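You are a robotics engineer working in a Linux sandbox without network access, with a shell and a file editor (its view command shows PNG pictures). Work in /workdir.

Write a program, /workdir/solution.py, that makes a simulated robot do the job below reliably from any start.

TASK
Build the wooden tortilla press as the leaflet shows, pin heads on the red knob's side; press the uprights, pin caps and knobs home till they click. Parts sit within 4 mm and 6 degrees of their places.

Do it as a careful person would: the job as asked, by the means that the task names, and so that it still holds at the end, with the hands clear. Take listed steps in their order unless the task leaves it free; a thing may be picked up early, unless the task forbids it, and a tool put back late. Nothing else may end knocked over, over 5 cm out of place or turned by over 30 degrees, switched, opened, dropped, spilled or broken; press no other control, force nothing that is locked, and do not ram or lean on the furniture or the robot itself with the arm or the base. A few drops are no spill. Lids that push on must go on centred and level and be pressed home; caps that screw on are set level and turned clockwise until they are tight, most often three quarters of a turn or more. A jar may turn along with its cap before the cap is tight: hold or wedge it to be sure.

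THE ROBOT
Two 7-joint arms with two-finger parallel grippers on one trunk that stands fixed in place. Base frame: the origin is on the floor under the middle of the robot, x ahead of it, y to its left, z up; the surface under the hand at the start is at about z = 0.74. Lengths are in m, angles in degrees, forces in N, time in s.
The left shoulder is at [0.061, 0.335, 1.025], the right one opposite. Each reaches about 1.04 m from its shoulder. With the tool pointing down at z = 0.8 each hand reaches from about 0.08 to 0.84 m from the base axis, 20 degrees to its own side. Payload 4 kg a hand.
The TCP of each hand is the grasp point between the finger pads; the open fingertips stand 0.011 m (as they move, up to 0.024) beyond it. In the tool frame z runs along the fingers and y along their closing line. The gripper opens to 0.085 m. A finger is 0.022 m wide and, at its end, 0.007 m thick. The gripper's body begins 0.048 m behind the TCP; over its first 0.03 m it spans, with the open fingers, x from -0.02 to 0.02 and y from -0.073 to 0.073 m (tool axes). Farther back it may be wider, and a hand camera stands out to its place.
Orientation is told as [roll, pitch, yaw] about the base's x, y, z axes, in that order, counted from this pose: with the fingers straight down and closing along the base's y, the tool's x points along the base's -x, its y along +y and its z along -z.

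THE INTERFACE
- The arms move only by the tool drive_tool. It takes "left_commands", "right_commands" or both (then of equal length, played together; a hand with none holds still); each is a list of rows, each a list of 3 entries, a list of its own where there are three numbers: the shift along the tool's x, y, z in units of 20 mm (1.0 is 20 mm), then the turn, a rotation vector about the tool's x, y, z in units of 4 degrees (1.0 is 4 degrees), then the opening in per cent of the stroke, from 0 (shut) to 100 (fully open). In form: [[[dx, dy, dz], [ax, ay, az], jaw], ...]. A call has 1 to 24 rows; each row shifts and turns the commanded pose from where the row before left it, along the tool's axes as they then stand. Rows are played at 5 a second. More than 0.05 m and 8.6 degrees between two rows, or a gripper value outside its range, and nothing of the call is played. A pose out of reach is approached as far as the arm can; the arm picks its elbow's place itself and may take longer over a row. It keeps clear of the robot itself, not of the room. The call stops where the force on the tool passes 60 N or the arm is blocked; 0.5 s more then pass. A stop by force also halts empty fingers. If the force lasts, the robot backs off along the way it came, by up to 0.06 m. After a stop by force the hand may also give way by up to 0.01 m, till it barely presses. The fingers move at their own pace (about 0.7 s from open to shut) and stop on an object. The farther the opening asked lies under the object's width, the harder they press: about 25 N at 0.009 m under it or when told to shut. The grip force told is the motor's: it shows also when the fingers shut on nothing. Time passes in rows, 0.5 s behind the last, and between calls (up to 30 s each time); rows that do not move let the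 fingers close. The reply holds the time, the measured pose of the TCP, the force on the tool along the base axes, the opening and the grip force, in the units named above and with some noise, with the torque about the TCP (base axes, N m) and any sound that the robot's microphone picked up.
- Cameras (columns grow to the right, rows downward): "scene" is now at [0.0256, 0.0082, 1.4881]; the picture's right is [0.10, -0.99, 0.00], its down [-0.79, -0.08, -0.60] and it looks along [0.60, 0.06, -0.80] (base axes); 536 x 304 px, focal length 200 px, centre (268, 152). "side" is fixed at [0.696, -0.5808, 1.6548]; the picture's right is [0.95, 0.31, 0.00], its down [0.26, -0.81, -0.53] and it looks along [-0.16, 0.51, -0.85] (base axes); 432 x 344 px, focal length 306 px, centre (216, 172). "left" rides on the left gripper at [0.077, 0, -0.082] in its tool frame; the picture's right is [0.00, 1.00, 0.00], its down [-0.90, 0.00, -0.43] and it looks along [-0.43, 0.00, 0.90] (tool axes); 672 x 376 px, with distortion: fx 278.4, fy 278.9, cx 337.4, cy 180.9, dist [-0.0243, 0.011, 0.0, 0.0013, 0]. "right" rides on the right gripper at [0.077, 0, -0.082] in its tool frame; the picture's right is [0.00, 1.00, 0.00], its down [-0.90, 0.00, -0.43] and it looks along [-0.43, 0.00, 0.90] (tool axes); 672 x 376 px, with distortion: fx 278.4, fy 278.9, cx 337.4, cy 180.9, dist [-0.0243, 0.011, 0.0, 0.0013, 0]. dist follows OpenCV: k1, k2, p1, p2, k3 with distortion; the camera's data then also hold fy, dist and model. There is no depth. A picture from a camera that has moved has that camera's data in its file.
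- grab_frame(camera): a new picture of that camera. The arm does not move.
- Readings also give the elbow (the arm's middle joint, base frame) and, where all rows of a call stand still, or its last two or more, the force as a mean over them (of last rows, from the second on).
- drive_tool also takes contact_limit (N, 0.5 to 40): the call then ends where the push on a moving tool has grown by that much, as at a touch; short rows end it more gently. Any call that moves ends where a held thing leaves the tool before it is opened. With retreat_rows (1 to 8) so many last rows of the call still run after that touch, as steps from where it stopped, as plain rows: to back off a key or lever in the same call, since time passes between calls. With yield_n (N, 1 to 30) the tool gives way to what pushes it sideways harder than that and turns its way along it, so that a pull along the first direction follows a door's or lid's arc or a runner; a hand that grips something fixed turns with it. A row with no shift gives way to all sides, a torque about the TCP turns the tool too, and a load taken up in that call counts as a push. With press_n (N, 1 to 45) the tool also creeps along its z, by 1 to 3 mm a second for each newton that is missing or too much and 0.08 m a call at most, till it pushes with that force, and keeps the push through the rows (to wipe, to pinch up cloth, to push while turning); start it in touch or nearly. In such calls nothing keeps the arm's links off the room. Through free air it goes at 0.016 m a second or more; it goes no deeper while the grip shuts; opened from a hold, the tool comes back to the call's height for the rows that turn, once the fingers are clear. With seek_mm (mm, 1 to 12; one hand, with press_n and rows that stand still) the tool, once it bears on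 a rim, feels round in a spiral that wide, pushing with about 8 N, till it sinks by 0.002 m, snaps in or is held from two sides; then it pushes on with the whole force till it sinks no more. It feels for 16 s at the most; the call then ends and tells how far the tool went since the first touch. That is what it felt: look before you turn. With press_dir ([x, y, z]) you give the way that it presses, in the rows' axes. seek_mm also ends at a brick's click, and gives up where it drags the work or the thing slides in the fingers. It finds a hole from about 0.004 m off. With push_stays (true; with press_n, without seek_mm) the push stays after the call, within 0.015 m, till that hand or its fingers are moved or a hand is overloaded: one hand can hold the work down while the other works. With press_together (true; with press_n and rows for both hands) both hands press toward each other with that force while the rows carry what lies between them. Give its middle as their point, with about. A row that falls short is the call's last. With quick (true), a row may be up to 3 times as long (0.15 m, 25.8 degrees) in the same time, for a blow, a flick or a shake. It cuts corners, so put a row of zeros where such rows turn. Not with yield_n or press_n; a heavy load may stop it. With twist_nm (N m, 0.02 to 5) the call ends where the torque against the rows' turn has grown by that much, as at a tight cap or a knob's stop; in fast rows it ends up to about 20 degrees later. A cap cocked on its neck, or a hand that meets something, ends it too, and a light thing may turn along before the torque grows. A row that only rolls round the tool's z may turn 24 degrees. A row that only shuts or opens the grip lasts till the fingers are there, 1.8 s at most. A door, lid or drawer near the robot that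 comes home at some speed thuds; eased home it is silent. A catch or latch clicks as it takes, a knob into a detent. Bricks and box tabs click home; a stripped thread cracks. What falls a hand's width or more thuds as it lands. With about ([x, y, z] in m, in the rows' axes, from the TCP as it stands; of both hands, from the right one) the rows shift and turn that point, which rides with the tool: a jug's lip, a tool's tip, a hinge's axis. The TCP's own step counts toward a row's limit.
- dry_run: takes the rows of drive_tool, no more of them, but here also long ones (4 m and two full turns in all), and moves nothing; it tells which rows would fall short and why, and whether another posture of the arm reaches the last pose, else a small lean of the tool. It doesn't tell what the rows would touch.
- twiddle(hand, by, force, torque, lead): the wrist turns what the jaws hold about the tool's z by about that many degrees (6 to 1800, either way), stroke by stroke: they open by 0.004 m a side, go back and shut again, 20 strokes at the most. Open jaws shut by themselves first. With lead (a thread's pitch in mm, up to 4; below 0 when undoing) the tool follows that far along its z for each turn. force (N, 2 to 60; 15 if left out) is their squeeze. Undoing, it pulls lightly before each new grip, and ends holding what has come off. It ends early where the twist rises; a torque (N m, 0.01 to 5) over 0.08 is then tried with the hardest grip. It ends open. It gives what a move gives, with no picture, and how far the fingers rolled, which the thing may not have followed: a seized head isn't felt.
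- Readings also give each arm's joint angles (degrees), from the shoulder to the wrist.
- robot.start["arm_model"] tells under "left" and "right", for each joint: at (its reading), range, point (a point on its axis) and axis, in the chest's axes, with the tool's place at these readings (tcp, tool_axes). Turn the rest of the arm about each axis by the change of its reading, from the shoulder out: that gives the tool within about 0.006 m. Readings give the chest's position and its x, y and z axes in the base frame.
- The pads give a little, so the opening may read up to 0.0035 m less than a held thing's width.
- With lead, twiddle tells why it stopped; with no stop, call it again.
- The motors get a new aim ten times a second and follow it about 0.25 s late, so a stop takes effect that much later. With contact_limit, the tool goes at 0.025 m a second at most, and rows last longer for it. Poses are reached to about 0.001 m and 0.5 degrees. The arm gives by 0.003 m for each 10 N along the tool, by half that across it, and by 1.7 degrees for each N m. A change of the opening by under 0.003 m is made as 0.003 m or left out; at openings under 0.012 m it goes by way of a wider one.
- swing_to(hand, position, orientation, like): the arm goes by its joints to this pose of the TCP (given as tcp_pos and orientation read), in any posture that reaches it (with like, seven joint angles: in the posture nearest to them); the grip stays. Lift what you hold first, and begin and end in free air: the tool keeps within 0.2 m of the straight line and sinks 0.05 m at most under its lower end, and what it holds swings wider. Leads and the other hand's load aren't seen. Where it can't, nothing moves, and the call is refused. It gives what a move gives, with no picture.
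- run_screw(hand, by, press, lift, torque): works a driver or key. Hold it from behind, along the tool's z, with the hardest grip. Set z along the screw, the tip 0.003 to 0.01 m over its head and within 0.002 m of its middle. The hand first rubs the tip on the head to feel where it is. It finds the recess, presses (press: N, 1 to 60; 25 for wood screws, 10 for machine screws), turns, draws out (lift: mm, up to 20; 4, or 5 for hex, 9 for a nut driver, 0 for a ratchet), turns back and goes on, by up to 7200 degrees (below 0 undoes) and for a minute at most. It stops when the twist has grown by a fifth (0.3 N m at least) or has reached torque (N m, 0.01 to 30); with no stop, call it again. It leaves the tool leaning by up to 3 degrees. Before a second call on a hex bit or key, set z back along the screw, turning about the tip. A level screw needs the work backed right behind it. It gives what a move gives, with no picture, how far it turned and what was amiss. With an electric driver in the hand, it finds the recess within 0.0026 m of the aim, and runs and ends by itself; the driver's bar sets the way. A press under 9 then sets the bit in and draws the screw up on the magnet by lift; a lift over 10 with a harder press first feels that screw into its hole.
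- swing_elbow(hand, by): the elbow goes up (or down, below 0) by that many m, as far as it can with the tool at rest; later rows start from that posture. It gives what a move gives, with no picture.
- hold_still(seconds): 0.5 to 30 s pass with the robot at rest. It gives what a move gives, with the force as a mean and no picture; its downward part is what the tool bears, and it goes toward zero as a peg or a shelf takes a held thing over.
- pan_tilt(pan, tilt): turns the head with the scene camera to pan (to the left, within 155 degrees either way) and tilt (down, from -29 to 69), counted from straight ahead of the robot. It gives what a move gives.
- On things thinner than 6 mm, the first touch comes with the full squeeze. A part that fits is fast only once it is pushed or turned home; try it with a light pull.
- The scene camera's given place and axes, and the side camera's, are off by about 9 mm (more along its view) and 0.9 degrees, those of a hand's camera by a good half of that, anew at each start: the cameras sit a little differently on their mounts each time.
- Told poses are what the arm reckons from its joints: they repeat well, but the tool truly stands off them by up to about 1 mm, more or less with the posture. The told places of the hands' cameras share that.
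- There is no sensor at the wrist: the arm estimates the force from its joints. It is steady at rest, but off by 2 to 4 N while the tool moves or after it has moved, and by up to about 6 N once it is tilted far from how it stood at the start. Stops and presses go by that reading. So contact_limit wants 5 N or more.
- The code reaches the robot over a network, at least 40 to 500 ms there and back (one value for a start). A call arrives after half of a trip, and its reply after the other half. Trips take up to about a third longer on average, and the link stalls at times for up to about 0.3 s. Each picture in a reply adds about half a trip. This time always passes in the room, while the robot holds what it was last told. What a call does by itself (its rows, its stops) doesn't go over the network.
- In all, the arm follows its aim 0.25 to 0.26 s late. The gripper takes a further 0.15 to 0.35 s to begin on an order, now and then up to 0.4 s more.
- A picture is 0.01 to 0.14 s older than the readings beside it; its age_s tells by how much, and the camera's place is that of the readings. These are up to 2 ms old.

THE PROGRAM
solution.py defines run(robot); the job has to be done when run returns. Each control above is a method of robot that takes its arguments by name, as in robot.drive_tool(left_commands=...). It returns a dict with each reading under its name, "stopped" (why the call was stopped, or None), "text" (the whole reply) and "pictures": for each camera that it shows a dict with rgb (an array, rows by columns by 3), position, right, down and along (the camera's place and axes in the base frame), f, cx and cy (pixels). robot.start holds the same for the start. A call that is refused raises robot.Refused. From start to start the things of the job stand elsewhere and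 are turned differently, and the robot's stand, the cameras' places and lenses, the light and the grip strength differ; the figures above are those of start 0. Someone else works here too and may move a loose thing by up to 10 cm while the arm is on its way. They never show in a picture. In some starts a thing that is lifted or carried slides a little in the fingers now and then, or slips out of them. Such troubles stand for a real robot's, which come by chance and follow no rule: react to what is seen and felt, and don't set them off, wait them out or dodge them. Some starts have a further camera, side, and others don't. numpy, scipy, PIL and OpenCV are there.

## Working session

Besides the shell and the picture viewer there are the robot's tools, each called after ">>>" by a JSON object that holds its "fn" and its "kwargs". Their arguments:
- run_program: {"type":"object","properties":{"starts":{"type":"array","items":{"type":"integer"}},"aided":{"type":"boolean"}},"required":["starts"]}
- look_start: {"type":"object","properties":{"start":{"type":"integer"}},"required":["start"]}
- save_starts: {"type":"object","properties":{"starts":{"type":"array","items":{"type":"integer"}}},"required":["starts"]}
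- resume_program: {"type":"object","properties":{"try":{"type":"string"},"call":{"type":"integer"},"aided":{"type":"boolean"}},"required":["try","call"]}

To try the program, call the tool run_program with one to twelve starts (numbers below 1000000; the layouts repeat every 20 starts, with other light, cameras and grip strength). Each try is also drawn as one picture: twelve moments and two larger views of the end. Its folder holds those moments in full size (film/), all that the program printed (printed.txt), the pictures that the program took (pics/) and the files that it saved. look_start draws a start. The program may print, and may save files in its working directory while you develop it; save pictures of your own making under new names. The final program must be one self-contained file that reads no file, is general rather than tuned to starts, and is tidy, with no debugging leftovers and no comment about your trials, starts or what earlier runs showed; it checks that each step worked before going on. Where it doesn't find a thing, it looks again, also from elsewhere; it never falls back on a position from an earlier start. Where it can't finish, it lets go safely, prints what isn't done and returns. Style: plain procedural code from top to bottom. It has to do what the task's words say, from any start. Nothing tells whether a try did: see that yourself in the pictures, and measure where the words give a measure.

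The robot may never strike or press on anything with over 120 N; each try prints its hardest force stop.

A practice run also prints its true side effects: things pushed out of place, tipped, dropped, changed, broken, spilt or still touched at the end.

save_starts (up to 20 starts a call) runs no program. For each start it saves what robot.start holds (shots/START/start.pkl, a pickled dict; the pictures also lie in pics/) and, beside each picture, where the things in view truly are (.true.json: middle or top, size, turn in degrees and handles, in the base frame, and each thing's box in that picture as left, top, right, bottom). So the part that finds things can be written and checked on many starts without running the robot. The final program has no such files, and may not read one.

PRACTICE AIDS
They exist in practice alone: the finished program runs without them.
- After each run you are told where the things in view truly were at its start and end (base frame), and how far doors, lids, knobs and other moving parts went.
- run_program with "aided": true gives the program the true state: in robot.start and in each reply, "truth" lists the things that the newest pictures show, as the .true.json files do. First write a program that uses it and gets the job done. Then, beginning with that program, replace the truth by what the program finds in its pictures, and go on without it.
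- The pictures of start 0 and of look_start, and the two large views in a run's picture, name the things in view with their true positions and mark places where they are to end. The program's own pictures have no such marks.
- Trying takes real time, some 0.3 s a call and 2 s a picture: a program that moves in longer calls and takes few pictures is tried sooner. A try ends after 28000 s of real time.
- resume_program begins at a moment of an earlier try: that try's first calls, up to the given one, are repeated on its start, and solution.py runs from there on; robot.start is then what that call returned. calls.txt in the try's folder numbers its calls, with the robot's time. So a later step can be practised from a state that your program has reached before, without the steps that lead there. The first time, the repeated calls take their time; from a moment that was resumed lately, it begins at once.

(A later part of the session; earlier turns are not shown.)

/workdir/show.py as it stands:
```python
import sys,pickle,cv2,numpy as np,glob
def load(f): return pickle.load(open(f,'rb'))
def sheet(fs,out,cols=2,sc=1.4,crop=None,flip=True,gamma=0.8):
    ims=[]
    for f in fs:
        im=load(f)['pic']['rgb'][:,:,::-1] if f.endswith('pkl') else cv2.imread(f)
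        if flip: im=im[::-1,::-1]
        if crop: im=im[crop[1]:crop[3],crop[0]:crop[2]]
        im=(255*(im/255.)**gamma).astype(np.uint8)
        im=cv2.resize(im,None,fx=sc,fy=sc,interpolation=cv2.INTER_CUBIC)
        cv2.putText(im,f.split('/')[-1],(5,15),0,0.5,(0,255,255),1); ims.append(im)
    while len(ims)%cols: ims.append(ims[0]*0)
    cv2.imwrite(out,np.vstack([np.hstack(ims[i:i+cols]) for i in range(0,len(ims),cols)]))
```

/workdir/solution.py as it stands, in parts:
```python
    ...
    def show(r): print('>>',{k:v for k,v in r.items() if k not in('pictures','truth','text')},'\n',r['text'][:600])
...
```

View /workdir/pics/a.png

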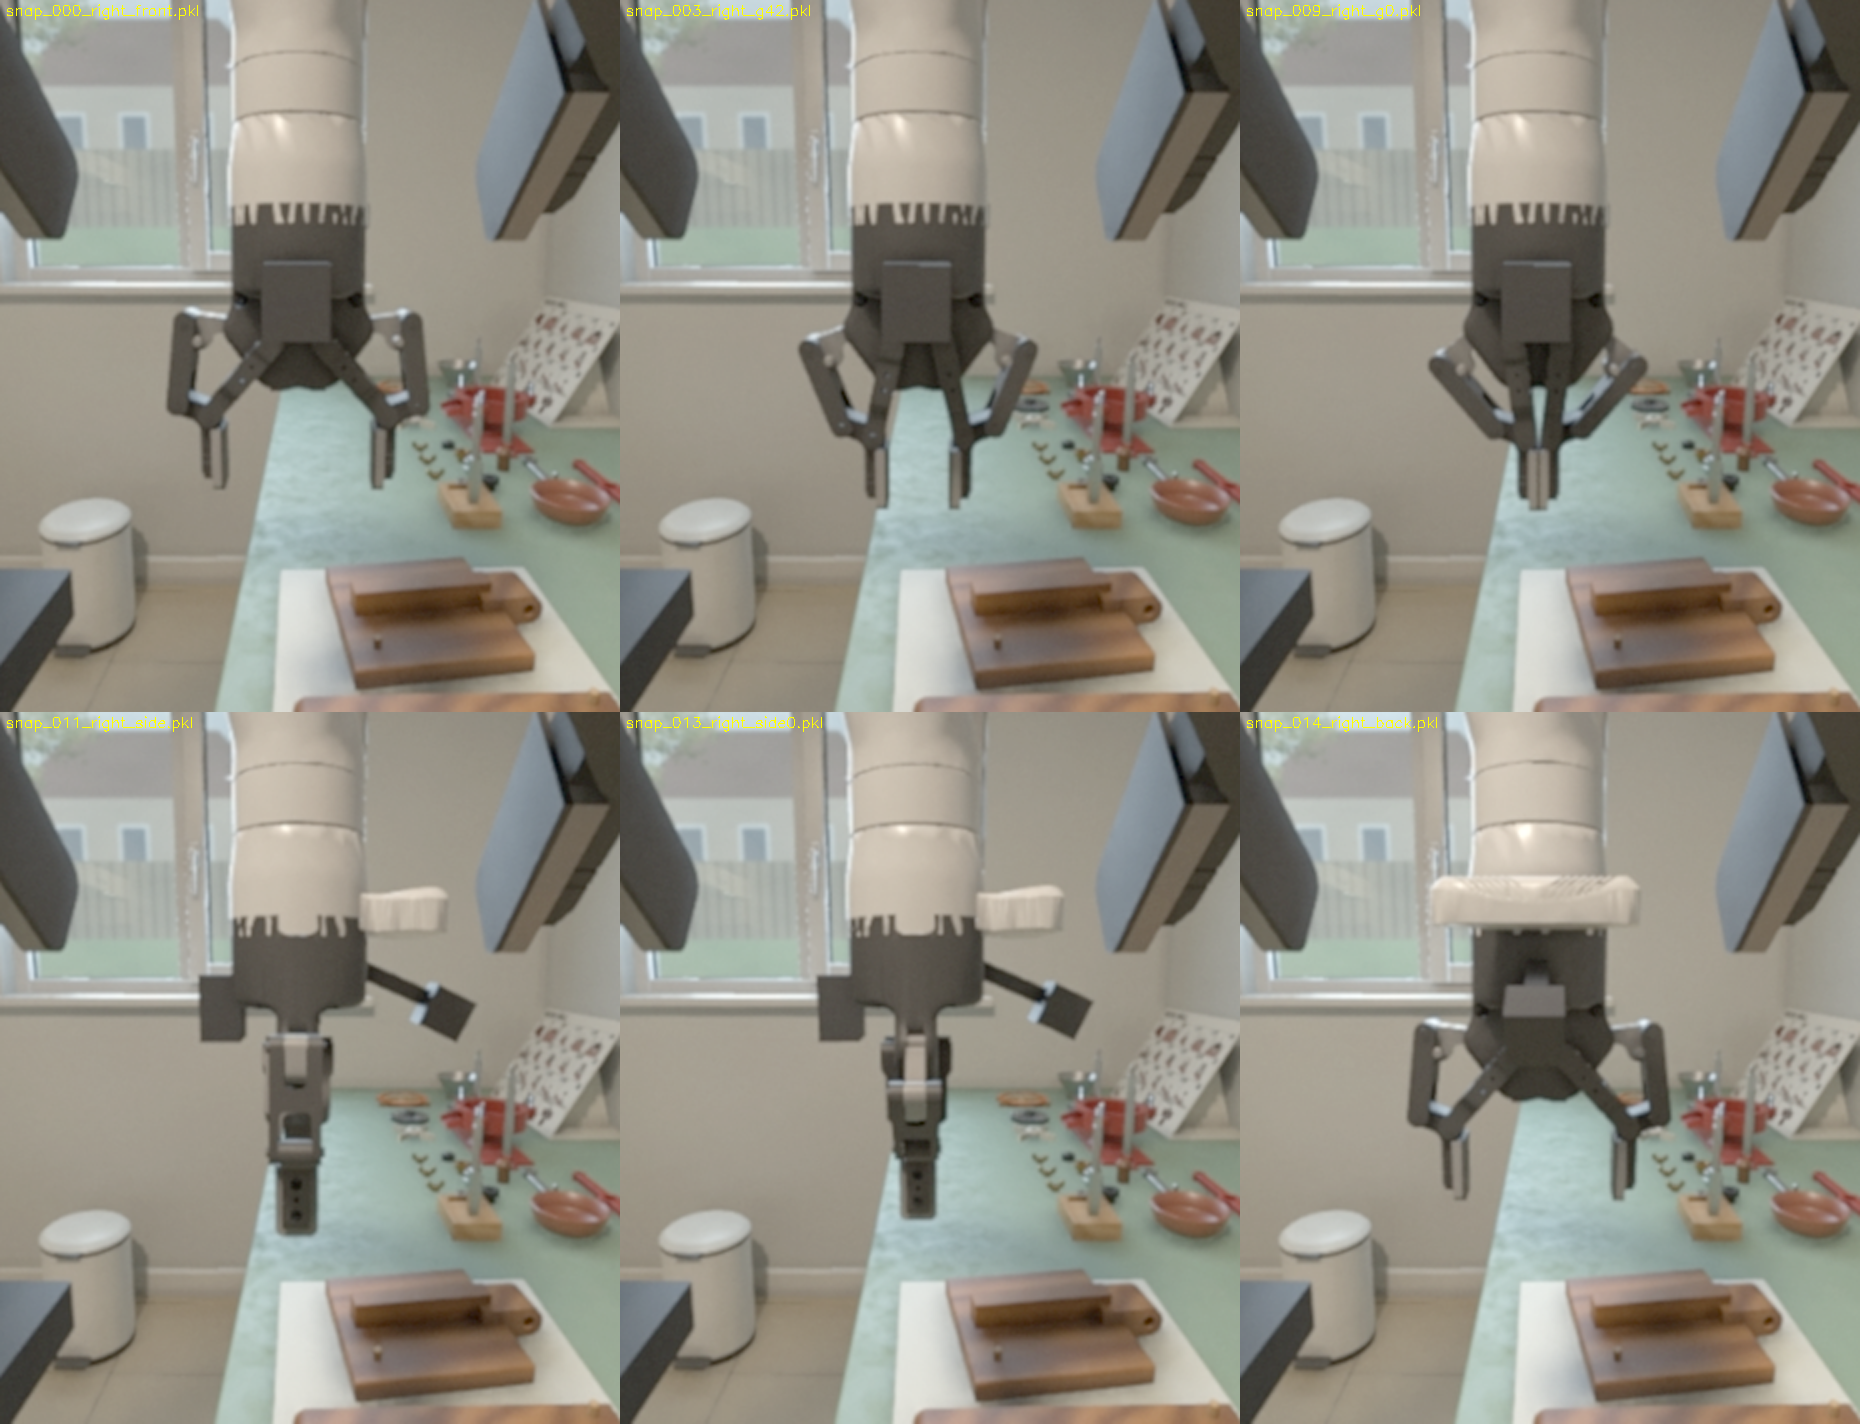

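View /workdir/pics/b.png

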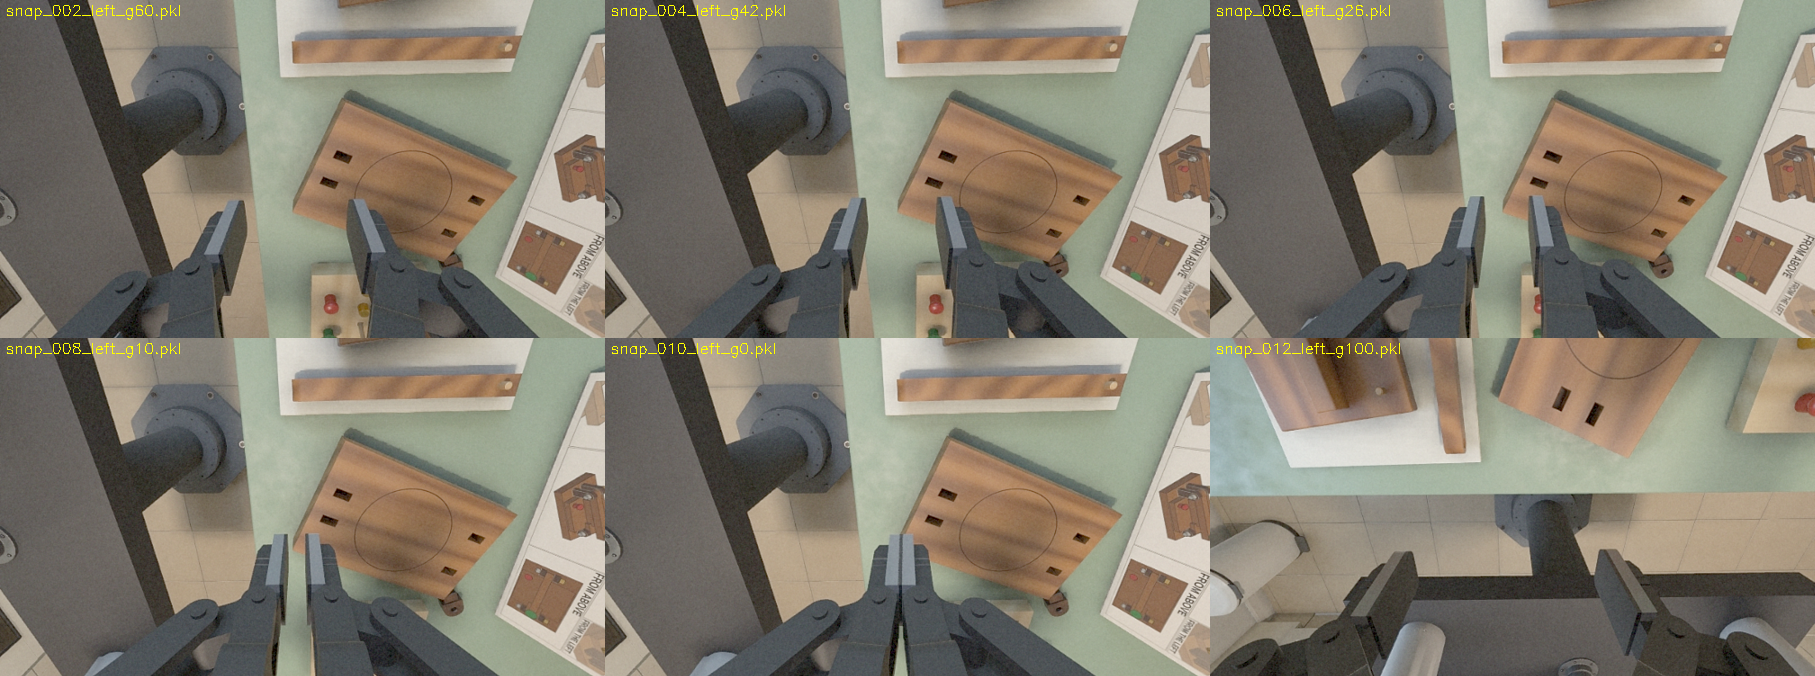

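```bash
cd /workdir
python3 - <<'E'
import pickle,numpy as np,cv2,glob
from show import *
from scipy.spatial.transform import Rotation as Rot
R0=np.diag([-1.,1.,-1.])
for s in range(0,20,2):
    st=load(f'shots/{s}/start.pkl')
    for h in ('left','right'):
        p=st['pictures'][h]; R=Rot.from_euler('xyz',st[h+'_orientation'],degrees=True).as_matrix()@R0
        print(s,h,np.round(R.T@(p['position']-st[h+'_tcp_pos']),4),np.round(R.T@p['along'],3),p['f'],p['fy'],p['cx'],p['cy'],p['dist'],p['rgb'].shape)
def rect(f,z,c,yaw,w,h,res):
    p=load(f)['pic']; C=np.array([p['right'],p['down'],p['along']])
    a,b=np.meshgrid(np.arange(-w,w,res),-np.arange(-h,h,res))
    y=np.radians(yaw); P=np.stack([c[0]+a*np.cos(y)-b*np.sin(y),c[1]+a*np.sin(y)+b*np.cos(y),z+0*a],-1)
    X=(P-p['position'])@C.T
    K=np.array([[p['f'],0,p['cx']],[0,p['fy'],p['cy']],[0,0,1]])
    uv=cv2.projectPoints(X.reshape(-1,3),np.zeros(3),np.zeros(3),K,p['dist'])[0].reshape(a.shape+(2,)).astype(np.float32)
    im=cv2.remap(p['rgb'][:,:,::-1],uv,None,cv2.INTER_CUBIC)
    return (255*(im/255.)**0.7).astype(np.uint8)
d='runs/004_start4/'
a=rect(d+'snap_000_right_base.pkl',0.772,(0.603,0.024),-113,0.11,0.16,0.0004)
b=rect(d+'snap_011_left_plate.pkl',0.766,(0.589,0.361),-82,0.18,0.16,0.0004)
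cv2.imwrite('pics/a.png',np.hstack([a,b]))
E
```

```text
0 left [ 0.0766  0.     -0.0811] [-0.431  0.     0.902] 278.4 278.9 337.4 180.9 [-0.0243  0.011   0.      0.0013  0.    ] (376, 672, 3)
0 right [ 0.0754  0.0007 -0.0812] [-0.431  0.001  0.902] 278.4 278.9 337.4 180.9 [-0.0243  0.011   0.      0.0013  0.    ] (376, 672, 3)
2 left [ 0.0771 -0.0003 -0.081 ] [-0.431  0.     0.902] 278.4 278.9 337.4 180.9 [-0.0243  0.011   0.      0.0013  0.    ] (376, 672, 3)
2 right [ 0.0767 -0.0014 -0.0814] [-0.431  0.     0.902] 278.4 278.9 337.4 180.9 [-0.0243  0.011   0.      0.0013  0.    ] (376, 672, 3)
4 left [ 0.0772 -0.     -0.0811] [-0.43   0.     0.903] 278.4 278.9 337.4 180.9 [-0.0243  0.011   0.      0.0013  0.    ] (376, 672, 3)
4 right [ 0.0778 -0.0013 -0.0812] [-0.43   0.002  0.903] 278.4 278.9 337.4 180.9 [-0.0243  0.011   0.      0.0013  0.    ] (376, 672, 3)
6 left [ 0.0771  0.0001 -0.0811] [-0.429 -0.002  0.903] 278.4 278.9 337.4 180.9 [-0.0243  0.011   0.      0.0013  0.    ] (376, 672, 3)
6 right [ 0.0776  0.0008 -0.0812] [-0.43  -0.002  0.903] 278.4 278.9 337.4 180.9 [-0.0243  0.011   0.      0.0013  0.    ] (376, 672, 3)
8 left [ 0.0771  0.0002 -0.081 ] [-0.43   0.     0.903] 278.4 278.9 337.4 180.9 [-0.0243  0.011   0.      0.0013  0.    ] (376, 672, 3)
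8 right [ 0.0775  0.0004 -0.0815] [-0.429 -0.001  0.903] 278.4 278.9 337.4 180.9 [-0.0243  0.011   0.      0.0013  0.    ] (376, 672, 3)
10 left [ 0.077  -0.0003 -0.0811] [-0.431  0.002  0.902] 278.4 278.9 337.4 180.9 [-0.0243  0.011   0.      0.0013  0.    ] (376, 672, 3)
10 right [ 0.0765 -0.0017 -0.0813] [-0.431  0.002  0.902] 278.4 278.9 337.4 180.9 [-0.0243  0.011   0.      0.0013  0.    ] (376, 672, 3)
12 left [ 0.0767  0.0002 -0.0813] [-0.43   0.     0.903] 278.4 278.9 337.4 180.9 [-0.0243  0.011   0.      0.0013  0.    ] (376, 672, 3)
12 right [ 0.0753  0.0005 -0.0811] [-0.431 -0.     0.903] 278.4 278.9 337.4 180.9 [-0.0243  0.011   0.      0.0013  0.    ] (376, 672, 3)
14 left [ 0.0768 -0.0002 -0.0814] [-0.429  0.001  0.903] 278.4 278.9 337.4 180.9 [-0.0243  0.011   0.      0.0013  0.    ] (376, 672, 3)
14 right [ 0.0769 -0.0011 -0.0812] [-0.43   0.001  0.903] 278.4 278.9 337.4 180.9 [-0.0243  0.011   0.      0.0013  0.    ] (376, 672, 3)
16 left [ 0.0768 -0.0005 -0.0811] [-0.432 -0.     0.902] 278.4 278.9 337.4 180.9 [-0.0243  0.011   0.      0.0013  0.    ] (376, 672, 3)
16 right [ 0.0763 -0.0011 -0.0812] [-0.431 -0.     0.902] 278.4 278.9 337.4 180.9 [-0.0243  0.011   0.      0.0013  0.    ] (376, 672, 3)
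18 left [ 0.0767 -0.0004 -0.0806] [-0.431  0.     0.903] 278.4 278.9 337.4 180.9 [-0.0243  0.011   0.      0.0013  0.    ] (376, 672, 3)
18 right [ 0.0736 -0.0016 -0.0764] [-0.431  0.     0.902] 278.4 278.9 337.4 180.9 [-0.0243  0.011   0.      0.0013  0.    ] (376, 672, 3)
```

View /workdir/pics/a.png

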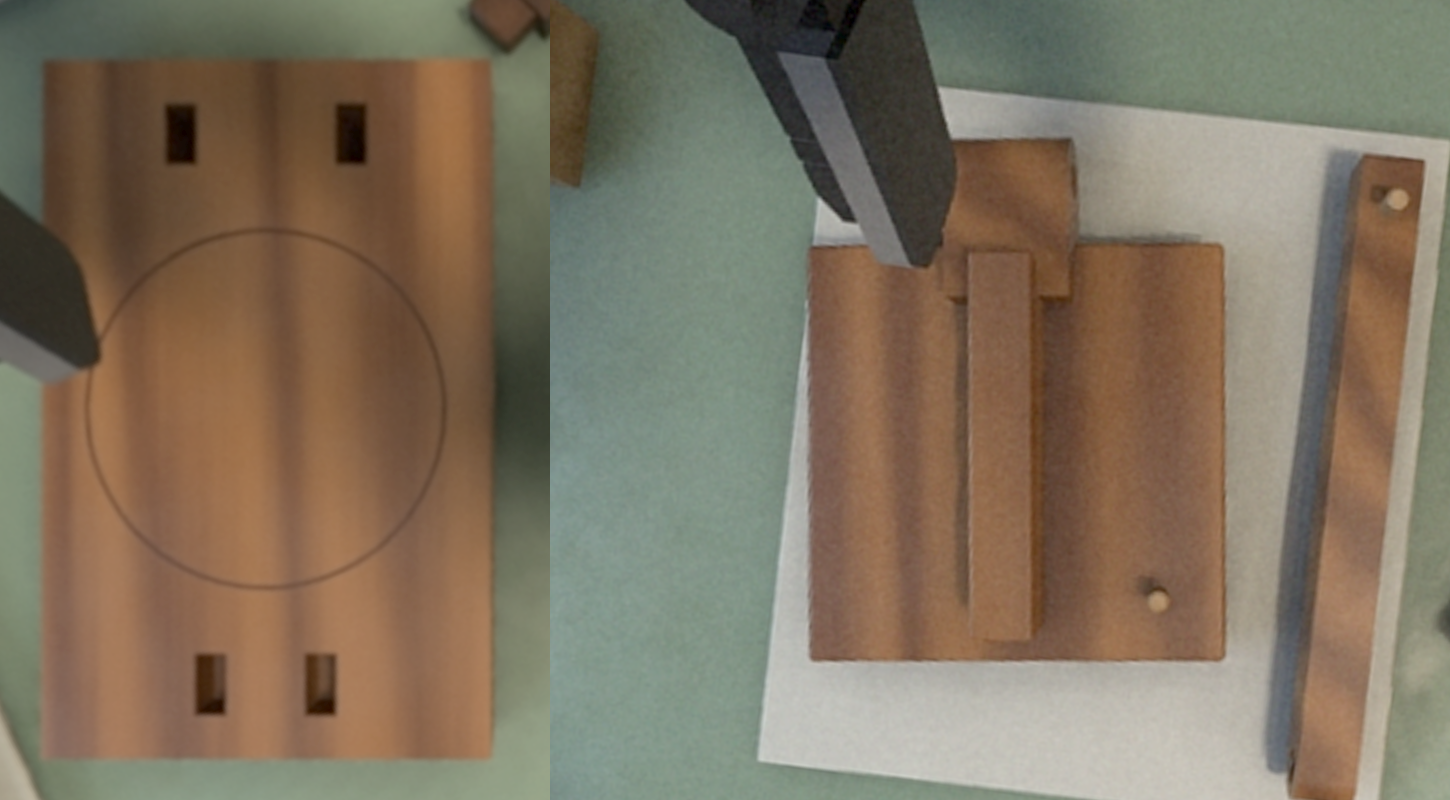

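```bash
cd /workdir; python3 - <<'E'
from show import *
from scipy.spatial.transform import Rotation as Rot
R0=np.diag([-1.,1.,-1.])
for f in sorted(glob.glob('runs/004_start4/*.pkl'))+sorted(glob.glob('runs/003_start3/*.pkl'))[:4]:
    d=load(f);p=d['pic'];st=d['r'];h='left' if 'left' in f else 'right'
    R=Rot.from_euler('xyz',st[h+'_orientation'],degrees=True).as_matrix()@R0
    print(h,np.round(R.T@(p['position']-st[h+'_tcp_pos']),4),np.round(R.T@p['along'],4),np.round(R.T@p['right'],4),st[h+'_joint angles'])
E
cat runs/004_start4/calls.txt | head -20
```

```text
right [ 0.0775 -0.0016 -0.081 ] [-0.4296 -0.      0.903 ] [1.4e-03 1.0e+00 8.0e-04] [20.9, 65.0, -21.4, 14.8, 10.3, 117.4, 150.4]
right [ 0.0777 -0.0017 -0.0808] [-4.301e-01  2.000e-04  9.028e-01] [1.9e-03 1.0e+00 7.0e-04] [22.1, 66.6, -11.0, 12.0, 1.5, 118.2, 152.4]
right [ 0.0776 -0.0013 -0.0807] [-0.432   0.002   0.9019] [ 5.e-04  1.e+00 -2.e-03] [30.9, 78.4, -18.9, 17.7, 3.3, 105.1, 142.1]
right [ 0.0781 -0.0009 -0.081 ] [-4.319e-01  4.000e-04  9.019e-01] [2.e-03 1.e+00 5.e-04] [32.3, 78.6, -18.7, 4.8, 2.9, 117.4, 141.5]
right [ 0.0778 -0.0012 -0.0811] [-4.311e-01 -6.000e-04  9.023e-01] [0.0012 1.     0.0012] [14.8, 76.5, -15.8, 9.8, 6.8, 117.4, 160.1]
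right [ 0.0777 -0.0015 -0.0807] [-4.307e-01  4.000e-04  9.025e-01] [1.1e-03 1.0e+00 3.0e-04] [13.2, 75.0, -15.5, 11.2, 7.1, 116.7, 161.2]
right [ 0.0777 -0.0014 -0.0805] [-0.4282  0.0011  0.9036] [ 1.2e-03  1.0e+00 -8.0e-04] [12.5, 75.0, -8.6, 9.3, 1.4, 118.1, 163.7]
right [ 0.0778 -0.0012 -0.0808] [-4.296e-01  5.000e-04  9.030e-01] [1.6e-03 1.0e+00 2.0e-04] [4.0, 62.4, -8.6, 27.0, 3.9, 116.1, 171.2]
right [ 0.0777 -0.0014 -0.0814] [-0.4299  0.003   0.9029] [ 0.0012  1.     -0.0028] [-11.0, 20.1, -29.1, 117.7, 31.3, 29.3, 139.4]
right [ 0.0785 -0.0001 -0.0819] [-4.303e-01 -1.000e-04  9.028e-01] [8.0000e-04 1.0001e+00 4.0000e-04] [-39.9, 95.3, -130.5, 102.6, 88.5, 111.1, 175.3]
right [ 0.0767 -0.0015 -0.0809] [-0.4295  0.001   0.9031] [ 7.e-04  1.e+00 -8.e-04] [-8.8, 70.2, -83.3, 71.5, 85.9, 100.1, 60.1]
left [ 0.0768 -0.0006 -0.0805] [-0.4303  0.0027  0.9027] [ 0.0025  1.     -0.0018] [2.2, 61.4, -4.4, 26.0, 2.1, 117.4, 175.3]
left [ 0.0771 -0.0003 -0.0811] [-4.292e-01 -2.000e-04  9.032e-01] [1.e-04 1.e+00 2.e-04] [-28.0, 22.6, -29.3, 118.2, 25.0, 23.8, 161.2]
left [ 0.0774 -0.0003 -0.0809] [-0.4306  0.001   0.9026] [ 1.3e-03  1.0e+00 -6.0e-04] [-47.6, 98.4, -132.1, 101.5, 93.2, 113.5, 175.5]
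left [ 0.0774 -0.0003 -0.0809] [-0.4306  0.001   0.9026] [ 1.200e-03  9.999e-01 -6.000e-04] [-47.6, 98.4, -132.1, 101.5, 93.2, 113.5, 175.5]
left [ 0.0776 -0.0003 -0.0812] [-0.4305  0.0013  0.9025] [ 9.e-04  1.e+00 -1.e-03] [-46.8, 99.4, -133.3, 101.4, 94.1, 114.8, 175.2]
left [ 0.0771 -0.0003 -0.0813] [-4.289e-01  6.000e-04  9.034e-01] [1.6e-03 1.0e+00 1.0e-04] [-46.3, 100.9, -134.3, 104.0, 93.3, 115.0, 175.3]
right [ 0.0763 -0.0009 -0.0803] [-0.4343  0.0024  0.9008] [-3.0e-04  1.0e+00 -2.9e-03] [9.0, 33.7, -43.2, 80.7, 55.7, 57.1, 112.6]
right [ 0.0758  0.0005 -0.0803] [-4.320e-01 -9.000e-04  9.019e-01] [-2.1e-03  1.0e+00 -1.0e-04] [32.6, 64.0, -38.1, 12.0, 57.2, 79.4, 141.1]
right [ 0.0759  0.0002 -0.0808] [-4.303e-01 -8.000e-04  9.026e-01] [-1.9e-03  1.0e+00 -1.0e-04] [12.5, 50.9, -42.5, 46.6, 56.2, 65.9, 133.2]
right [ 0.0761  0.0008 -0.0807] [-0.4304  0.0011  0.9026] [-7.0e-04  1.0e+00 -1.4e-03] [-4.4, 45.1, -46.8, 60.5, 53.9, 58.3, 137.7]
1 2.8 s drive_tool
2 5.4 s drive_tool
3 6.9 s drive_tool
4 8.1 s hold_still
5 8.2 s grab_frame
6 9.5 s drive_tool
7 10.4 s drive_tool
8 11.6 s hold_still
9 11.8 s grab_frame
10 13.6 s drive_tool
11 14.8 s drive_tool
12 16.0 s hold_still
13 16.2 s grab_frame
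14 17.6 s drive_tool
15 18.5 s drive_tool
16 19.4 s drive_tool
17 20.6 s hold_still
18 20.8 s grab_frame
19 21.7 s drive_tool
20 23.6 s drive_tool
```

```bash
cd /workdir; cat > p1_geom.py <<'E'
"""Builds the wooden tortilla press in the order of its leaflet.

Every part has a small model of convex solids. Colour finds the parts in the hand cameras'
pictures, the models' edges place them exactly, and a height map of the table tells which
grasps and paths are free. Poses are 4 x 4 matrices in the base frame; lengths are in m.
"""
import cv2
import numpy as np
from scipy.spatial import ConvexHull
from scipy.spatial.transform import Rotation

HANDS = ("left", "right")
OTHER = {"left": "right", "right": "left"}
EX, EY, EZ = np.eye(3)
STROKE = 0.085
TOOL_DOWN = np.diag([-1.0, 1.0, -1.0])


# ---------------------------------------------------------------- poses

def unit(v):
    return v / np.maximum(np.linalg.norm(v, axis=-1, keepdims=True), 1e-12)


def frame(rotation=None, at=(0, 0, 0)):
    pose = np.eye(4)
    pose[:3, 3] = at
    if rotation is not None:
        pose[:3, :3] = rotation
    return pose


def shift(x, y, z):
    return frame(at=(x, y, z))


def turn(axis, degrees):
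    return frame(Rotation.from_rotvec(np.radians(degrees) * unit(np.asarray(axis, float))).as_matrix())


def moved(pose, by):
    return frame(at=by) @ pose


def inv(pose):
    return np.linalg.inv(pose)


def carry(pose, points):
    return points @ pose[:3, :3].T + pose[:3, 3]


def rotvec(rotation):
    return Rotation.from_matrix(rotation).as_rotvec()


def apart(a, b):
    """Distance (m) and angle (degrees) between two poses."""
    return np.linalg.norm(a[:3, 3] - b[:3, 3]), np.degrees(np.linalg.norm(rotvec(a[:3, :3].T @ b[:3, :3])))


def twisted(pose, twist, about):
    rotation = Rotation.from_rotvec(twist[3:]).as_matrix()
    return frame(rotation, about + twist[:3] - rotation @ about) @ pose


# ---------------------------------------------------------------- shapes

def box(x, y, z):
    return np.array([[a, b, c] for a in x for b in y for c in z], float)


def circle(radius, count=24):
    angles = np.arange(count) * 2 * np.pi / count
    return radius * np.column_stack([np.cos(angles), np.sin(angles)])


def lathe(*profile):
    """Points of a body turned about z, from (radius, z) pairs."""
    return np.vstack([np.column_stack([circle(r), np.full(24, z)]) for r, z in profile])


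def slab(half, outline):
    """Points of an outline in (y, z), drawn out along x."""
    return np.array([[x, y, z] for x in (-half, half) for y, z in outline])


def solid(points):
    hull = ConvexHull(points)
    edges = []
    for i, neighbours in enumerate(hull.neighbors):
        for k, j in enumerate(neighbours):
            if j > i and hull.equations[i, :3] @ hull.equations[j, :3] < 0.9999:
                a, b = points[np.delete(hull.simplices[i], k)]
                edges.append([a, b, hull.equations[i, :3], hull.equations[j, :3]])
    corners = points[hull.vertices]
    middle = (corners.min(0) + corners.max(0)) / 2
    return {"planes": np.unique(np.round(hull.equations, 6), axis=0), "corners": corners, "edges": edges,
            "faces": points[hull.simplices], "middle": middle,
            "radius": np.linalg.norm(corners - middle, axis=1).max()}


def mark(loop, normal):
    """Edges of an outline that lies in a face, such as the rim of a hole."""
    return [[a, b, normal, normal] for a, b in zip(loop, np.roll(loop, 1, axis=0))]


def slot(x, y):
    return mark(np.array([[x + a * SLOT[0], y + b * SLOT[1], 0] for a, b in ((-1, -1), (1, -1), (1, 1), (-1, 1))]), EZ)


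def bore(half, y, z):
    rim = circle(SINK_RADIUS, 16) + (y, z)
    return [e for s in (-1, 1) for e in mark(np.column_stack([np.full(16, s * half), rim]), s * EX)]


def skin(solids, spacing):
    """Points spread over the surface of the solids."""
    points = []
    for body in solids:
        for face in body["faces"]:
            a, b, c = np.roll(face, -np.argmin([np.linalg.norm(face[i - 1] - face[i - 2]) for i in range(3)]), axis=0)
            s = np.linspace(0, 1, int(max(np.linalg.norm(b - a), np.linalg.norm(c - a)) / spacing * 1.5) + 2)
            t = np.linspace(0, 1, int(np.linalg.norm(c - b) / spacing * 1.5) + 2)
            points.append((a + s[:, None, None] * (b - a + t[None, :, None] * (c - b))).reshape(-1, 3))
    points = np.vstack(points)
    cells = np.round(points / spacing)
    order = np.argsort(-np.abs(points - points.mean(0)).sum(1))
    kept = points[order][np.unique(cells[order], axis=0, return_index=True)[1]]
    return np.vstack([kept] + [body["corners"] for body in solids])


def model(colour, bodies, marks=(), spacing=0.002):
    """A part: its solids, and sample points along every edge that a picture may show."""
    solids = [solid(points) for points in bodies]
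    samples = []
    for a, b, n1, n2 in [e for body in solids for e in body["edges"]] + list(marks):
        length = np.linalg.norm(b - a)
        count = max(1, int(round(length / (spacing if length > 0.03 else 0.002))))
        samples += [[a + (b - a) * (k + 0.5) / count, (b - a) / length, n1, n2] for k in range(count)]
    at, along, n1, n2 = np.array(samples).transpose(1, 0, 2)
    bend = (n1 * n2).sum(1)
    corners = np.vstack([body["corners"] for body in solids])
    return {"colour": colour, "solids": solids, "corners": corners, "at": at, "along": along, "n1": n1, "n2": n2,
            "sharp": (bend < 0.6) | (bend > 0.99999), "middle": (corners.min(0) + corners.max(0)) / 2,
            "size": np.ptp(corners, axis=0)}


# ---------------------------------------------------------------- the kit

SLOT = (0.0063, 0.0123)
SINK_RADIUS = 0.0075
TENON = 0.018
CHEEK_X, POST_X, SLOT_Y = 0.034, 0.022, 0.110
CHEEK_HOLE, POST_HOLE = 0.020, 0.060
BASE_THICK, BLOCK_THICK, BOARD_THICK = 0.032, 0.028, 0.006
PLATE_PEG = np.array([0.056, -0.056, 0.020])
LEVER_PEG = np.array([0.0, 0.235, 0.013])
PEG_HEIGHT = 0.012
PIN_HEAD = 0.013
PIN_SHAFT = {"long pin": 0.100, "short pin": 0.076}
CAP_HEIGHT = 0.016


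def upright(hole):
    arch = [(-0.018, 0), (0.018, 0)] + [(y, hole + z) for y, z in circle(0.018) if z > -1e-9]
    tenon = box((-0.006, 0.006), (-0.012, 0.012), (-TENON, 0.002))
    return model("dark", [slab(0.009, arch), tenon], bore(0.009, 0, hole))


def pin(shaft):
    return model("steel", [lathe((0.011, 0), (0.011, PIN_HEAD - 0.002), (0.009, PIN_HEAD)),
                           lathe((0.004, 0.001), (0.004, -shaft + 0.002), (0.003, -shaft))])


def peg(at):
    return lathe((0.004, -0.001), (0.004, PEG_HEIGHT)) + at


MODELS = {
    "base": model("wood", [box((-0.09, 0.09), (-0.14, 0.14), (-BASE_THICK, 0))],
                  [e for s in (-1, 1) for e in slot(s * CHEEK_X, SLOT_Y) + slot(s * POST_X, -SLOT_Y)], 0.005),
    "plate": model("wood", [box((-0.085, 0.085), (-0.085, 0.085), (0, 0.020)),
                            box((-0.012, 0.012), (-0.075, 0.075), (0.019, 0.047)),
                            slab(0.024, [(0.062, 0.005), (0.062, 0.035)] + list(circle(0.015) + (SLOT_Y, CHEEK_HOLE))),
                            peg(PLATE_PEG)], bore(0.024, SLOT_Y, CHEEK_HOLE), 0.004),
    "lever": model("wood", [slab(0.012, [(0.249, -0.013), (0.249, 0.013)] + list(circle(0.013))), peg(LEVER_PEG)],
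                   bore(0.012, 0, 0), 0.004),
    "cheek": upright(CHEEK_HOLE),
    "post": upright(POST_HOLE),
    "long pin": pin(PIN_SHAFT["long pin"]),
    "short pin": pin(PIN_SHAFT["short pin"]),
    "cap": model("brass", [lathe((0.011, 0), (0.011, CAP_HEIGHT - 0.002), (0.009, CAP_HEIGHT))]),
    "red knob": model("red", [lathe((0.010, 0), (0.010, 0.018)),
                              lathe((0.010, 0.015), (0.014, 0.019), (0.014, 0.023), (0.008, 0.028))]),
    "green knob": model("green", [lathe((0.010, 0), (0.010, 0.020)),
                                  lathe((0.012, 0.018), (0.021, 0.023), (0.021, 0.029), (0.011, 0.036))]),
    "block": model("pale", [box((-0.115, 0.115), (-0.105, 0.105), (-BLOCK_THICK, 0))], (), 0.005),
    "board": model("white", [box((-0.135, 0.135), (-0.15, 0.15), (-BOARD_THICK, 0))], (), 0.008),
    "leaflet": model("white", [slab(0.21, [(0, 0), (0.135, 0.265), (0.193, 0)])], (), 0.01),
}


def kind(name):
    return name.rstrip(" 12")


def shape(name):
    return MODELS[kind(name)]


# ---------------------------------------------------------------- the gripper

def tip_reach(gap):
    """How far the fingertips stand beyond the TCP at this opening."""
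    return np.sqrt(0.0572 ** 2 - (gap / 2 - 0.0052) ** 2) - 0.0328


def finger_bodies(gap):
    half, tip, share = gap / 2, tip_reach(gap), gap / STROKE
    knuckle = (0.056 + 0.012 * share ** 0.8, -0.062 - 0.026 * share)
    links = [(half + 0.001, tip - 0.040), (half + 0.014, tip - 0.039), (half + 0.032, tip - 0.043),
             (half + 0.033, tip - 0.053), (0.006, -0.078), (0.035, -0.097)] + list(circle(0.007, 6) + knuckle)
    one = [box((-0.011, 0.011), (half, half + 0.007), (tip - 0.0375, tip)),
           slab(0.008, [(half + 0.006, tip - 0.004), (half + 0.012, tip - 0.006), (half + 0.014, tip - 0.040),
                        (half + 0.006, tip - 0.040)]),
           slab(0.0195, links)]
    return [points * (1, side, 1) for points in one for side in (1, -1)]


HAND_BODIES = [slab(0.0195, [(-0.02, -0.047), (0.02, -0.047), (-0.042, -0.08), (0.042, -0.08), (-0.04, -0.1), (0.04, -0.1)]),
               lathe((0.039, -0.096), (0.039, -0.16)),
               lathe((0.041, -0.16), (0.046, -0.35)),
               box((-0.058, -0.03), (-0.019, 0.019), (-0.12, -0.082)),
               np.array([[x, y, z] for y in (-0.016, 0.016) for x, z in
                         ((0.066, -0.094), (0.091, -0.082), (0.102, -0.105), (0.077, -0.118), (0.036, -0.126))]),
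               box((0.03, 0.088), (-0.046, 0.046), (-0.171, -0.142))]
E
cat > p2_fit.py <<'E'


# ---------------------------------------------------------------- pictures and edge fitting

CAMERA_AXES = np.array([[0, 1, 0], [-0.9026, 0, -0.4305], [-0.4305, 0, 0.9026]]).T
MOUNT = {hand: frame(CAMERA_AXES, (0.077, 0, -0.0811)) for hand in HANDS}


def make_view(hand, picture, tools, gaps):
    """A picture without lens distortion, with the places of both hands when it was taken."""
    lens = np.array([[picture["f"], 0, picture["cx"]], [0, picture.get("fy", picture["f"]), picture["cy"]], [0, 0, 1]])
    height, width = picture["rgb"].shape[:2]
    maps = cv2.initUndistortRectifyMap(lens, np.array(picture.get("dist", np.zeros(5)), float), None, lens,
                                       (width, height), cv2.CV_32FC1)
    rgb = cv2.remap(np.asarray(picture["rgb"], np.float32), *maps, cv2.INTER_CUBIC, borderMode=cv2.BORDER_REPLICATE)
    rgb = np.clip(rgb, 0, 255)
    red, green, blue = np.moveaxis(cv2.GaussianBlur(rgb, (0, 0), 0.6), 2, 0) + 15
    tones = np.dstack([np.sqrt((red + 2 * green + blue) / 400) * 2, 1.5 * np.log(red / green), 0.7 * np.log(blue / green)])
    return {"hand": hand, "lens": lens, "rgb": rgb, "tones": tones, "tools": tools, "gaps": gaps}


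def camera(view):
    return view["tools"][view["hand"]] @ MOUNT[view["hand"]]


def project(view, points):
    """Pixels of points in the base frame, and the points in the camera's frame."""
    local = carry(inv(camera(view)), points)
    return (local / np.maximum(local[..., 2:], 0.005)) @ view["lens"][:2].T, local


def inside(view, pixels, border):
    height, width = view["rgb"].shape[:2]
    return ((pixels > border) & (pixels < (width - 1 - border, height - 1 - border))).all(-1)


def hand_solids(view):
    if "hands" not in view:
        view["hands"] = [(view["tools"][hand], solid(points)) for hand in HANDS
                         for points in finger_bodies(view["gaps"][hand]) + HAND_BODIES[:1 if hand == view["hand"] else None]]
    return view["hands"]


def hidden(points, eye, bodies, grow):
    """Which points lie behind one of the placed solids, when these are grown by so much."""
    result = np.zeros(len(points), bool)
    rays = unit(points - eye)
    for pose, body in bodies:
        towards = carry(pose, body["middle"]) - eye
        near = np.flatnonzero(~result & (towards @ towards - (rays @ towards) ** 2 < (body["radius"] + abs(grow)) ** 2))
        if len(near):
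            normals = body["planes"][:, :3] @ pose[:3, :3].T
            offsets = body["planes"][:, 3] - normals @ pose[:3, 3] - grow
            here, there = points[near] @ normals.T + offsets, eye @ normals.T + offsets
            cut = here / np.where(np.abs(here - there) < 1e-12, 1e-12, here - there)
            enter = np.where(here > 0, np.where(there > 0, np.inf, cut), 0).max(1)
            result[near] = enter < np.where((there > 0) & (here <= 0), cut, 1).min(1)
    return result


def placed_solids(poses, names):
    return [(poses[name], body) for name in names for body in shape(name)["solids"]]


def visible_edges(view, name, poses):
    """Indices of the part's edge samples that the view shows."""
    part, eye = shape(name), camera(view)[:3, 3]
    towards = unit(carry(inv(poses[name]), eye) - part["at"])
    one, two = (part["n1"] * towards).sum(1), (part["n2"] * towards).sum(1)
    outline = one * two < 0
    index = np.flatnonzero(outline | (part["sharp"] & (np.minimum(one, two) > 0.2)))
    points = carry(poses[name], part["at"][index])
    pixels, local = project(view, points)
    keep = inside(view, pixels, 5) & (local[:, 2] > 0.03)
    index, points = index[keep], points[keep]
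    keep = ~hidden(points, eye, placed_solids(poses, [n for n in poses if n != "leaflet" or n == name]), -0.0003)
    index, points = index[keep], points[keep]
    return index[~hidden(points, eye, hand_solids(view), 0.0012)]


def match_edges(view, points, along, reach):
    """Looks across each edge for the picture's edge: its offset in pixels, its strength, and
    how that offset changes as the point moves."""
    pixels, local = project(view, points)
    tangent = unit(project(view, points + 0.0005 * along)[0] - pixels)
    normal = tangent @ [[0, 1], [-1, 0]]
    steps = np.arange(-reach - 1.5, reach + 1.51, 0.5)
    profile = 0
    for side in (-1, 0, 1):
        spots = pixels[:, None] + steps[:, None] * normal[:, None] + side * tangent[:, None]
        profile = profile + cv2.remap(view["tones"], spots.astype(np.float32), None, cv2.INTER_LINEAR,
                                      borderMode=cv2.BORDER_REPLICATE) / 3
    slope = np.linalg.norm(profile[:, 4:] + profile[:, 3:-1] - profile[:, 1:-3] - profile[:, :-4], axis=2) / 3
    steps, before, here, after = steps[3:-3], slope[:, :-2], slope[:, 1:-1], slope[:, 2:]
    peaks = np.where((here >= before) & (here > after), here, 0)
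    best = np.arange(len(points)), np.argmax(peaks * np.exp(-(steps / reach) ** 2), axis=1)
    fine = 0.25 * (before - after)[best] / np.minimum((before - 2 * here + after)[best], -1e-6)
    scaled = normal * np.diag(view["lens"])[:2] / local[:, 2:]
    change = np.column_stack([scaled, -(scaled * local[:, :2]).sum(1) / local[:, 2]]) @ camera(view)[:3, :3].T
    return steps[best[1]] + np.clip(fine, -0.5, 0.5), peaks[best], change


def freedom(shifts, degrees, axes=np.eye(3)):
    """The twists that a fit may use, each as large as its expected error."""
    twists = np.zeros((6, 6))
    twists[:3, :3], twists[3:, 3:] = axes * shifts, axes * np.radians(degrees)
    return twists


def fit(views, poses, groups, reaches=(5, 4, 3, 2, 2, 1.5), mounts=None):
    """Moves each group of parts, given as (names, freedom), until its edges lie on those of the
    pictures. With mounts (a freedom), the cameras' seats on the hands are corrected too.
    Returns the new poses and, for each part, the share and the number of edge points found."""
    poses = dict(poses)
    size = 6 * len(groups) + 12 + 3 * len(views)
    total, shown = np.zeros(size), {}
    for step, reach in enumerate(reaches):
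        system, pull = np.eye(size), -total
        found = {name: [0, 0] for names, _ in groups for name in names}
        pivots = [carry(poses[names[0]], shape(names[0])["middle"]) for names, _ in groups]
        for v, view in enumerate(views):
            lens_pose = camera(view)
            seat, sway = 6 * (len(groups) + HANDS.index(view["hand"])), 6 * len(groups) + 12 + 3 * v
            for g, (names, free) in enumerate(groups):
                for name in names:
                    if step % 2 == 0:
                        shown[v, name] = visible_edges(view, name, poses)
                    index = shown[v, name]
                    if len(index) == 0:
                        continue
                    points = carry(poses[name], shape(name)["at"][index])
                    offset, strength, change = match_edges(view, points, shape(name)["along"][index] @ poses[name][:3, :3].T, reach)
                    rows = np.zeros((len(index), size))
                    rows[:, 6 * g:6 * g + 6] = np.hstack([change, np.cross(points - pivots[g], change)]) @ free
                    if mounts is not None:
                        local = change @ lens_pose[:3, :3]
                        rows[:, seat:seat + 6] = -np.hstack([local, np.cross(carry(inv(lens_pose), points), local)]) @ mounts
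                    rows[:, sway:sway + 3] = change * VIEW_SWAY
                    offset = offset - rows[:, sway:sway + 3] @ total[sway:sway + 3]
                    weight = np.clip((strength - 0.015) / 0.06, 0, 1) / (1 + (offset / (0.3 * reach)) ** 2) / reach ** 2
                    system += rows.T @ (rows * weight[:, None])
                    pull = pull + rows.T @ (weight * offset)
                    found[name][0] += np.sum((strength > 0.03) & (np.abs(offset) < 1))
                    found[name][1] += len(index)
        change = np.linalg.solve(system, pull)
        total += change
        for g, (names, free) in enumerate(groups):
            for name in names:
                poses[name] = twisted(poses[name], free @ change[6 * g:6 * g + 6], pivots[g])
        for k, hand in enumerate(HANDS if mounts is not None else ()):
            seat = 6 * (len(groups) + k)
            MOUNT[hand] = MOUNT[hand] @ twisted(np.eye(4), mounts @ change[seat:seat + 6], np.zeros(3))
    return poses, {name: (hits / max(count, 1), hits) for name, (hits, count) in found.items()}


VIEW_SWAY = 0.0002
E
cat > dev.py <<'E'
import pickle,glob,sys,time
for _f in ('p1_geom.py','p2_fit.py'): exec(compile(open(_f).read(),_f,'exec'))
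np.set_printoptions(precision=4,suppress=True,linewidth=170)
def load(f): return pickle.load(open(f,'rb'))
def tool_of(r,h): return frame(Rotation.from_euler('xyz',r[h+'_orientation'],degrees=True).as_matrix()@TOOL_DOWN,r[h+'_tcp_pos'])
def old_view(f):
    d=load(f); h='left' if '_left' in f else 'right'
    v=make_view(h,d['pic'],{k:tool_of(d['r'],k) for k in HANDS},{k:d['r'][k+'_finger_gap'] for k in HANDS}); v['file']=f; v['pic']=d['pic']; return v
def overlay(view,poses,names,sc=4,around=None,half=(110,80),hands=False,gamma=0.7,dots=True):
    im=(255*(view['rgb'][:,:,::-1]/255.)**gamma).astype(np.uint8)
    if around is None: c=np.array([336,188]); half=(336,188)
    else: c=np.round(project(view,np.array([around],float))[0][0]).astype(int)
    o=c-half
    M=np.array([[sc,0,-o[0]*sc],[0,sc,-o[1]*sc]],float)
    im=cv2.warpAffine(im,M,(int(2*half[0]*sc),int(2*half[1]*sc)),flags=cv2.INTER_CUBIC)
    for n in names:
        i=visible_edges(view,n,poses)
        if len(i)==0: continue
        px=project(view,carry(poses[n],shape(n)['at'][i]))[0]
        for p in (px-o)*sc: cv2.circle(im,tuple(np.round(p*8).astype(int)),8 if sc>2 else 5,(255,255,0),-1,cv2.LINE_AA,3)
    if hands:
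        for pose,b in hand_solids(view):
            px,l=project(view,carry(pose,b['corners']))
            if l[:,2].min()>0.006: cv2.polylines(im,[cv2.convexHull(((px-o)*sc).astype(np.int32))],True,(0,255,255),1)
    return im
def grid(ims,cols,out='pics/a.png'):
    ims=list(ims); H=max(i.shape[0] for i in ims); W=max(i.shape[1] for i in ims)
    ims=[np.pad(i,((0,H-i.shape[0]),(0,W-i.shape[1]),(0,0))) for i in ims]
    while len(ims)%cols: ims.append(ims[0]*0)
    cv2.imwrite(out,np.vstack([np.hstack(ims[i:i+cols]) for i in range(0,len(ims),cols)]))
NAMES={'tortilla press base':'base','press plate':'plate','press lever':'lever','hinge cheek':'cheek','lever post':'post','long pin':'long pin','short pin':'short pin','pin cap':'cap','small red knob':'red knob','large green knob':'green knob','socket block':'block','parts board':'board','leaflet':'leaflet'}
def truth_poses(things):
    "poses from truth; lying uprights get a guessed roll"
    P={}
    for t in things:
        if t['name'] not in NAMES: continue
        k=NAMES[t['name']]; n=k
        if k in('cheek','post','cap'): n=k+(' 2' if k+' 1' in P else ' 1')
        R=turn(EZ,t['yaw'])
        if k in('cheek','post') and t['tilt']>45: R=R@turn(EY,90)
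        P[n]=frame(at=t['centre'])@R@frame(at=-MODELS[k]['middle'])
    return P
def start_truth(s):
    import json; T={}
    for f in glob.glob(f'shots/{s}/pics/*.true.json'):
        for t in json.load(open(f))['things']: T[(t['name'],tuple(t['centre']))]=t
    return [T[k] for k in sorted(T)]
E
cat > t1.py <<'E'
exec(open('dev.py').read())
V=[old_view(f) for f in sorted(glob.glob('runs/004_start4/*.pkl'))[:14]]
P=truth_poses(start_truth(4))
flat=freedom((.002,.002,0),(0,0,1))
t=time.time()
for r in ((10,8,6,5,4,3),(3,2,2,1.5)):
    P,q=fit(V,P,[([n],flat) for n in ('base','block','board')],r,freedom((.005,)*3,(.6,)*3))
    print(q,time.time()-t,[MOUNT[h][:3,3] for h in HANDS])
for n in('base','block','board'): print(P[n][:3,3],np.degrees(rotvec(P[n][:3,:3])))
P,q=fit(V,P,[([n],freedom((.002,.002,0),(0,0,1))) for n in P if n not in('base','block','board','leaflet')],(3,2,2,1.5)); print(q)
pickle.dump((P,MOUNT),open('cal4.pkl','wb'))
grid([overlay(V[i],P,P,1.4,hands=True) for i in (0,2,8,10,11,13)],2)
E
python3 t1.py
```

```text
{'base': (np.float64(0.9700033704078194), np.int64(2878)), 'block': (np.float64(0.9502487562189055), np.int64(1528)), 'board': (np.float64(0.734375), np.int64(470))} 0.7598943710327148 [array([ 0.0781,  0.0018, -0.084 ]), array([ 0.0777, -0.0072, -0.0803])]
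{'base': (np.float64(0.9734006734006734), np.int64(2891)), 'block': (np.float64(0.9657960199004975), np.int64(1553)), 'board': (np.float64(0.8018433179723502), np.int64(522))} 1.0551819801330566 [array([ 0.0781,  0.0015, -0.0839]), array([ 0.0778, -0.0073, -0.0803])]
[0.6026 0.0241 0.772 ] [  -0.       -0.     -112.7658]
[ 0.5751 -0.2602  0.768 ] [  0.       0.     -89.9344]
[0.5739 0.3256 0.746 ] [  0.       0.     -88.6605]
{'cheek 1': (np.float64(0.8974358974358975), np.int64(735)), 'cheek 2': (np.float64(0.3889751552795031), np.int64(501)), 'green knob': (np.float64(0.5278622087132725), np.int64(521)), 'post 1': (np.float64(0.7478474784747847), np.int64(608)), 'post 2': (np.float64(0.5189873417721519), np.int64(369)), 'long pin': (np.float64(0.5710982658959538), np.int64(494)), 'cap 1': (np.float64(0.7890173410404624), np.int64(273)), 'cap 2': (np.float64(0.8588235294117647), np.int64(292)), 'lever': (np.float64(0.8640890451083773), np.int64(1475)), 'plate': (np.float64(0.6661775495231108), np.int64(908)), 'short pin': (np.float64(0.5643044619422573), np.int64(215)), 'red knob': (np.float64(0.5055762081784386), np.int64(272))}
```

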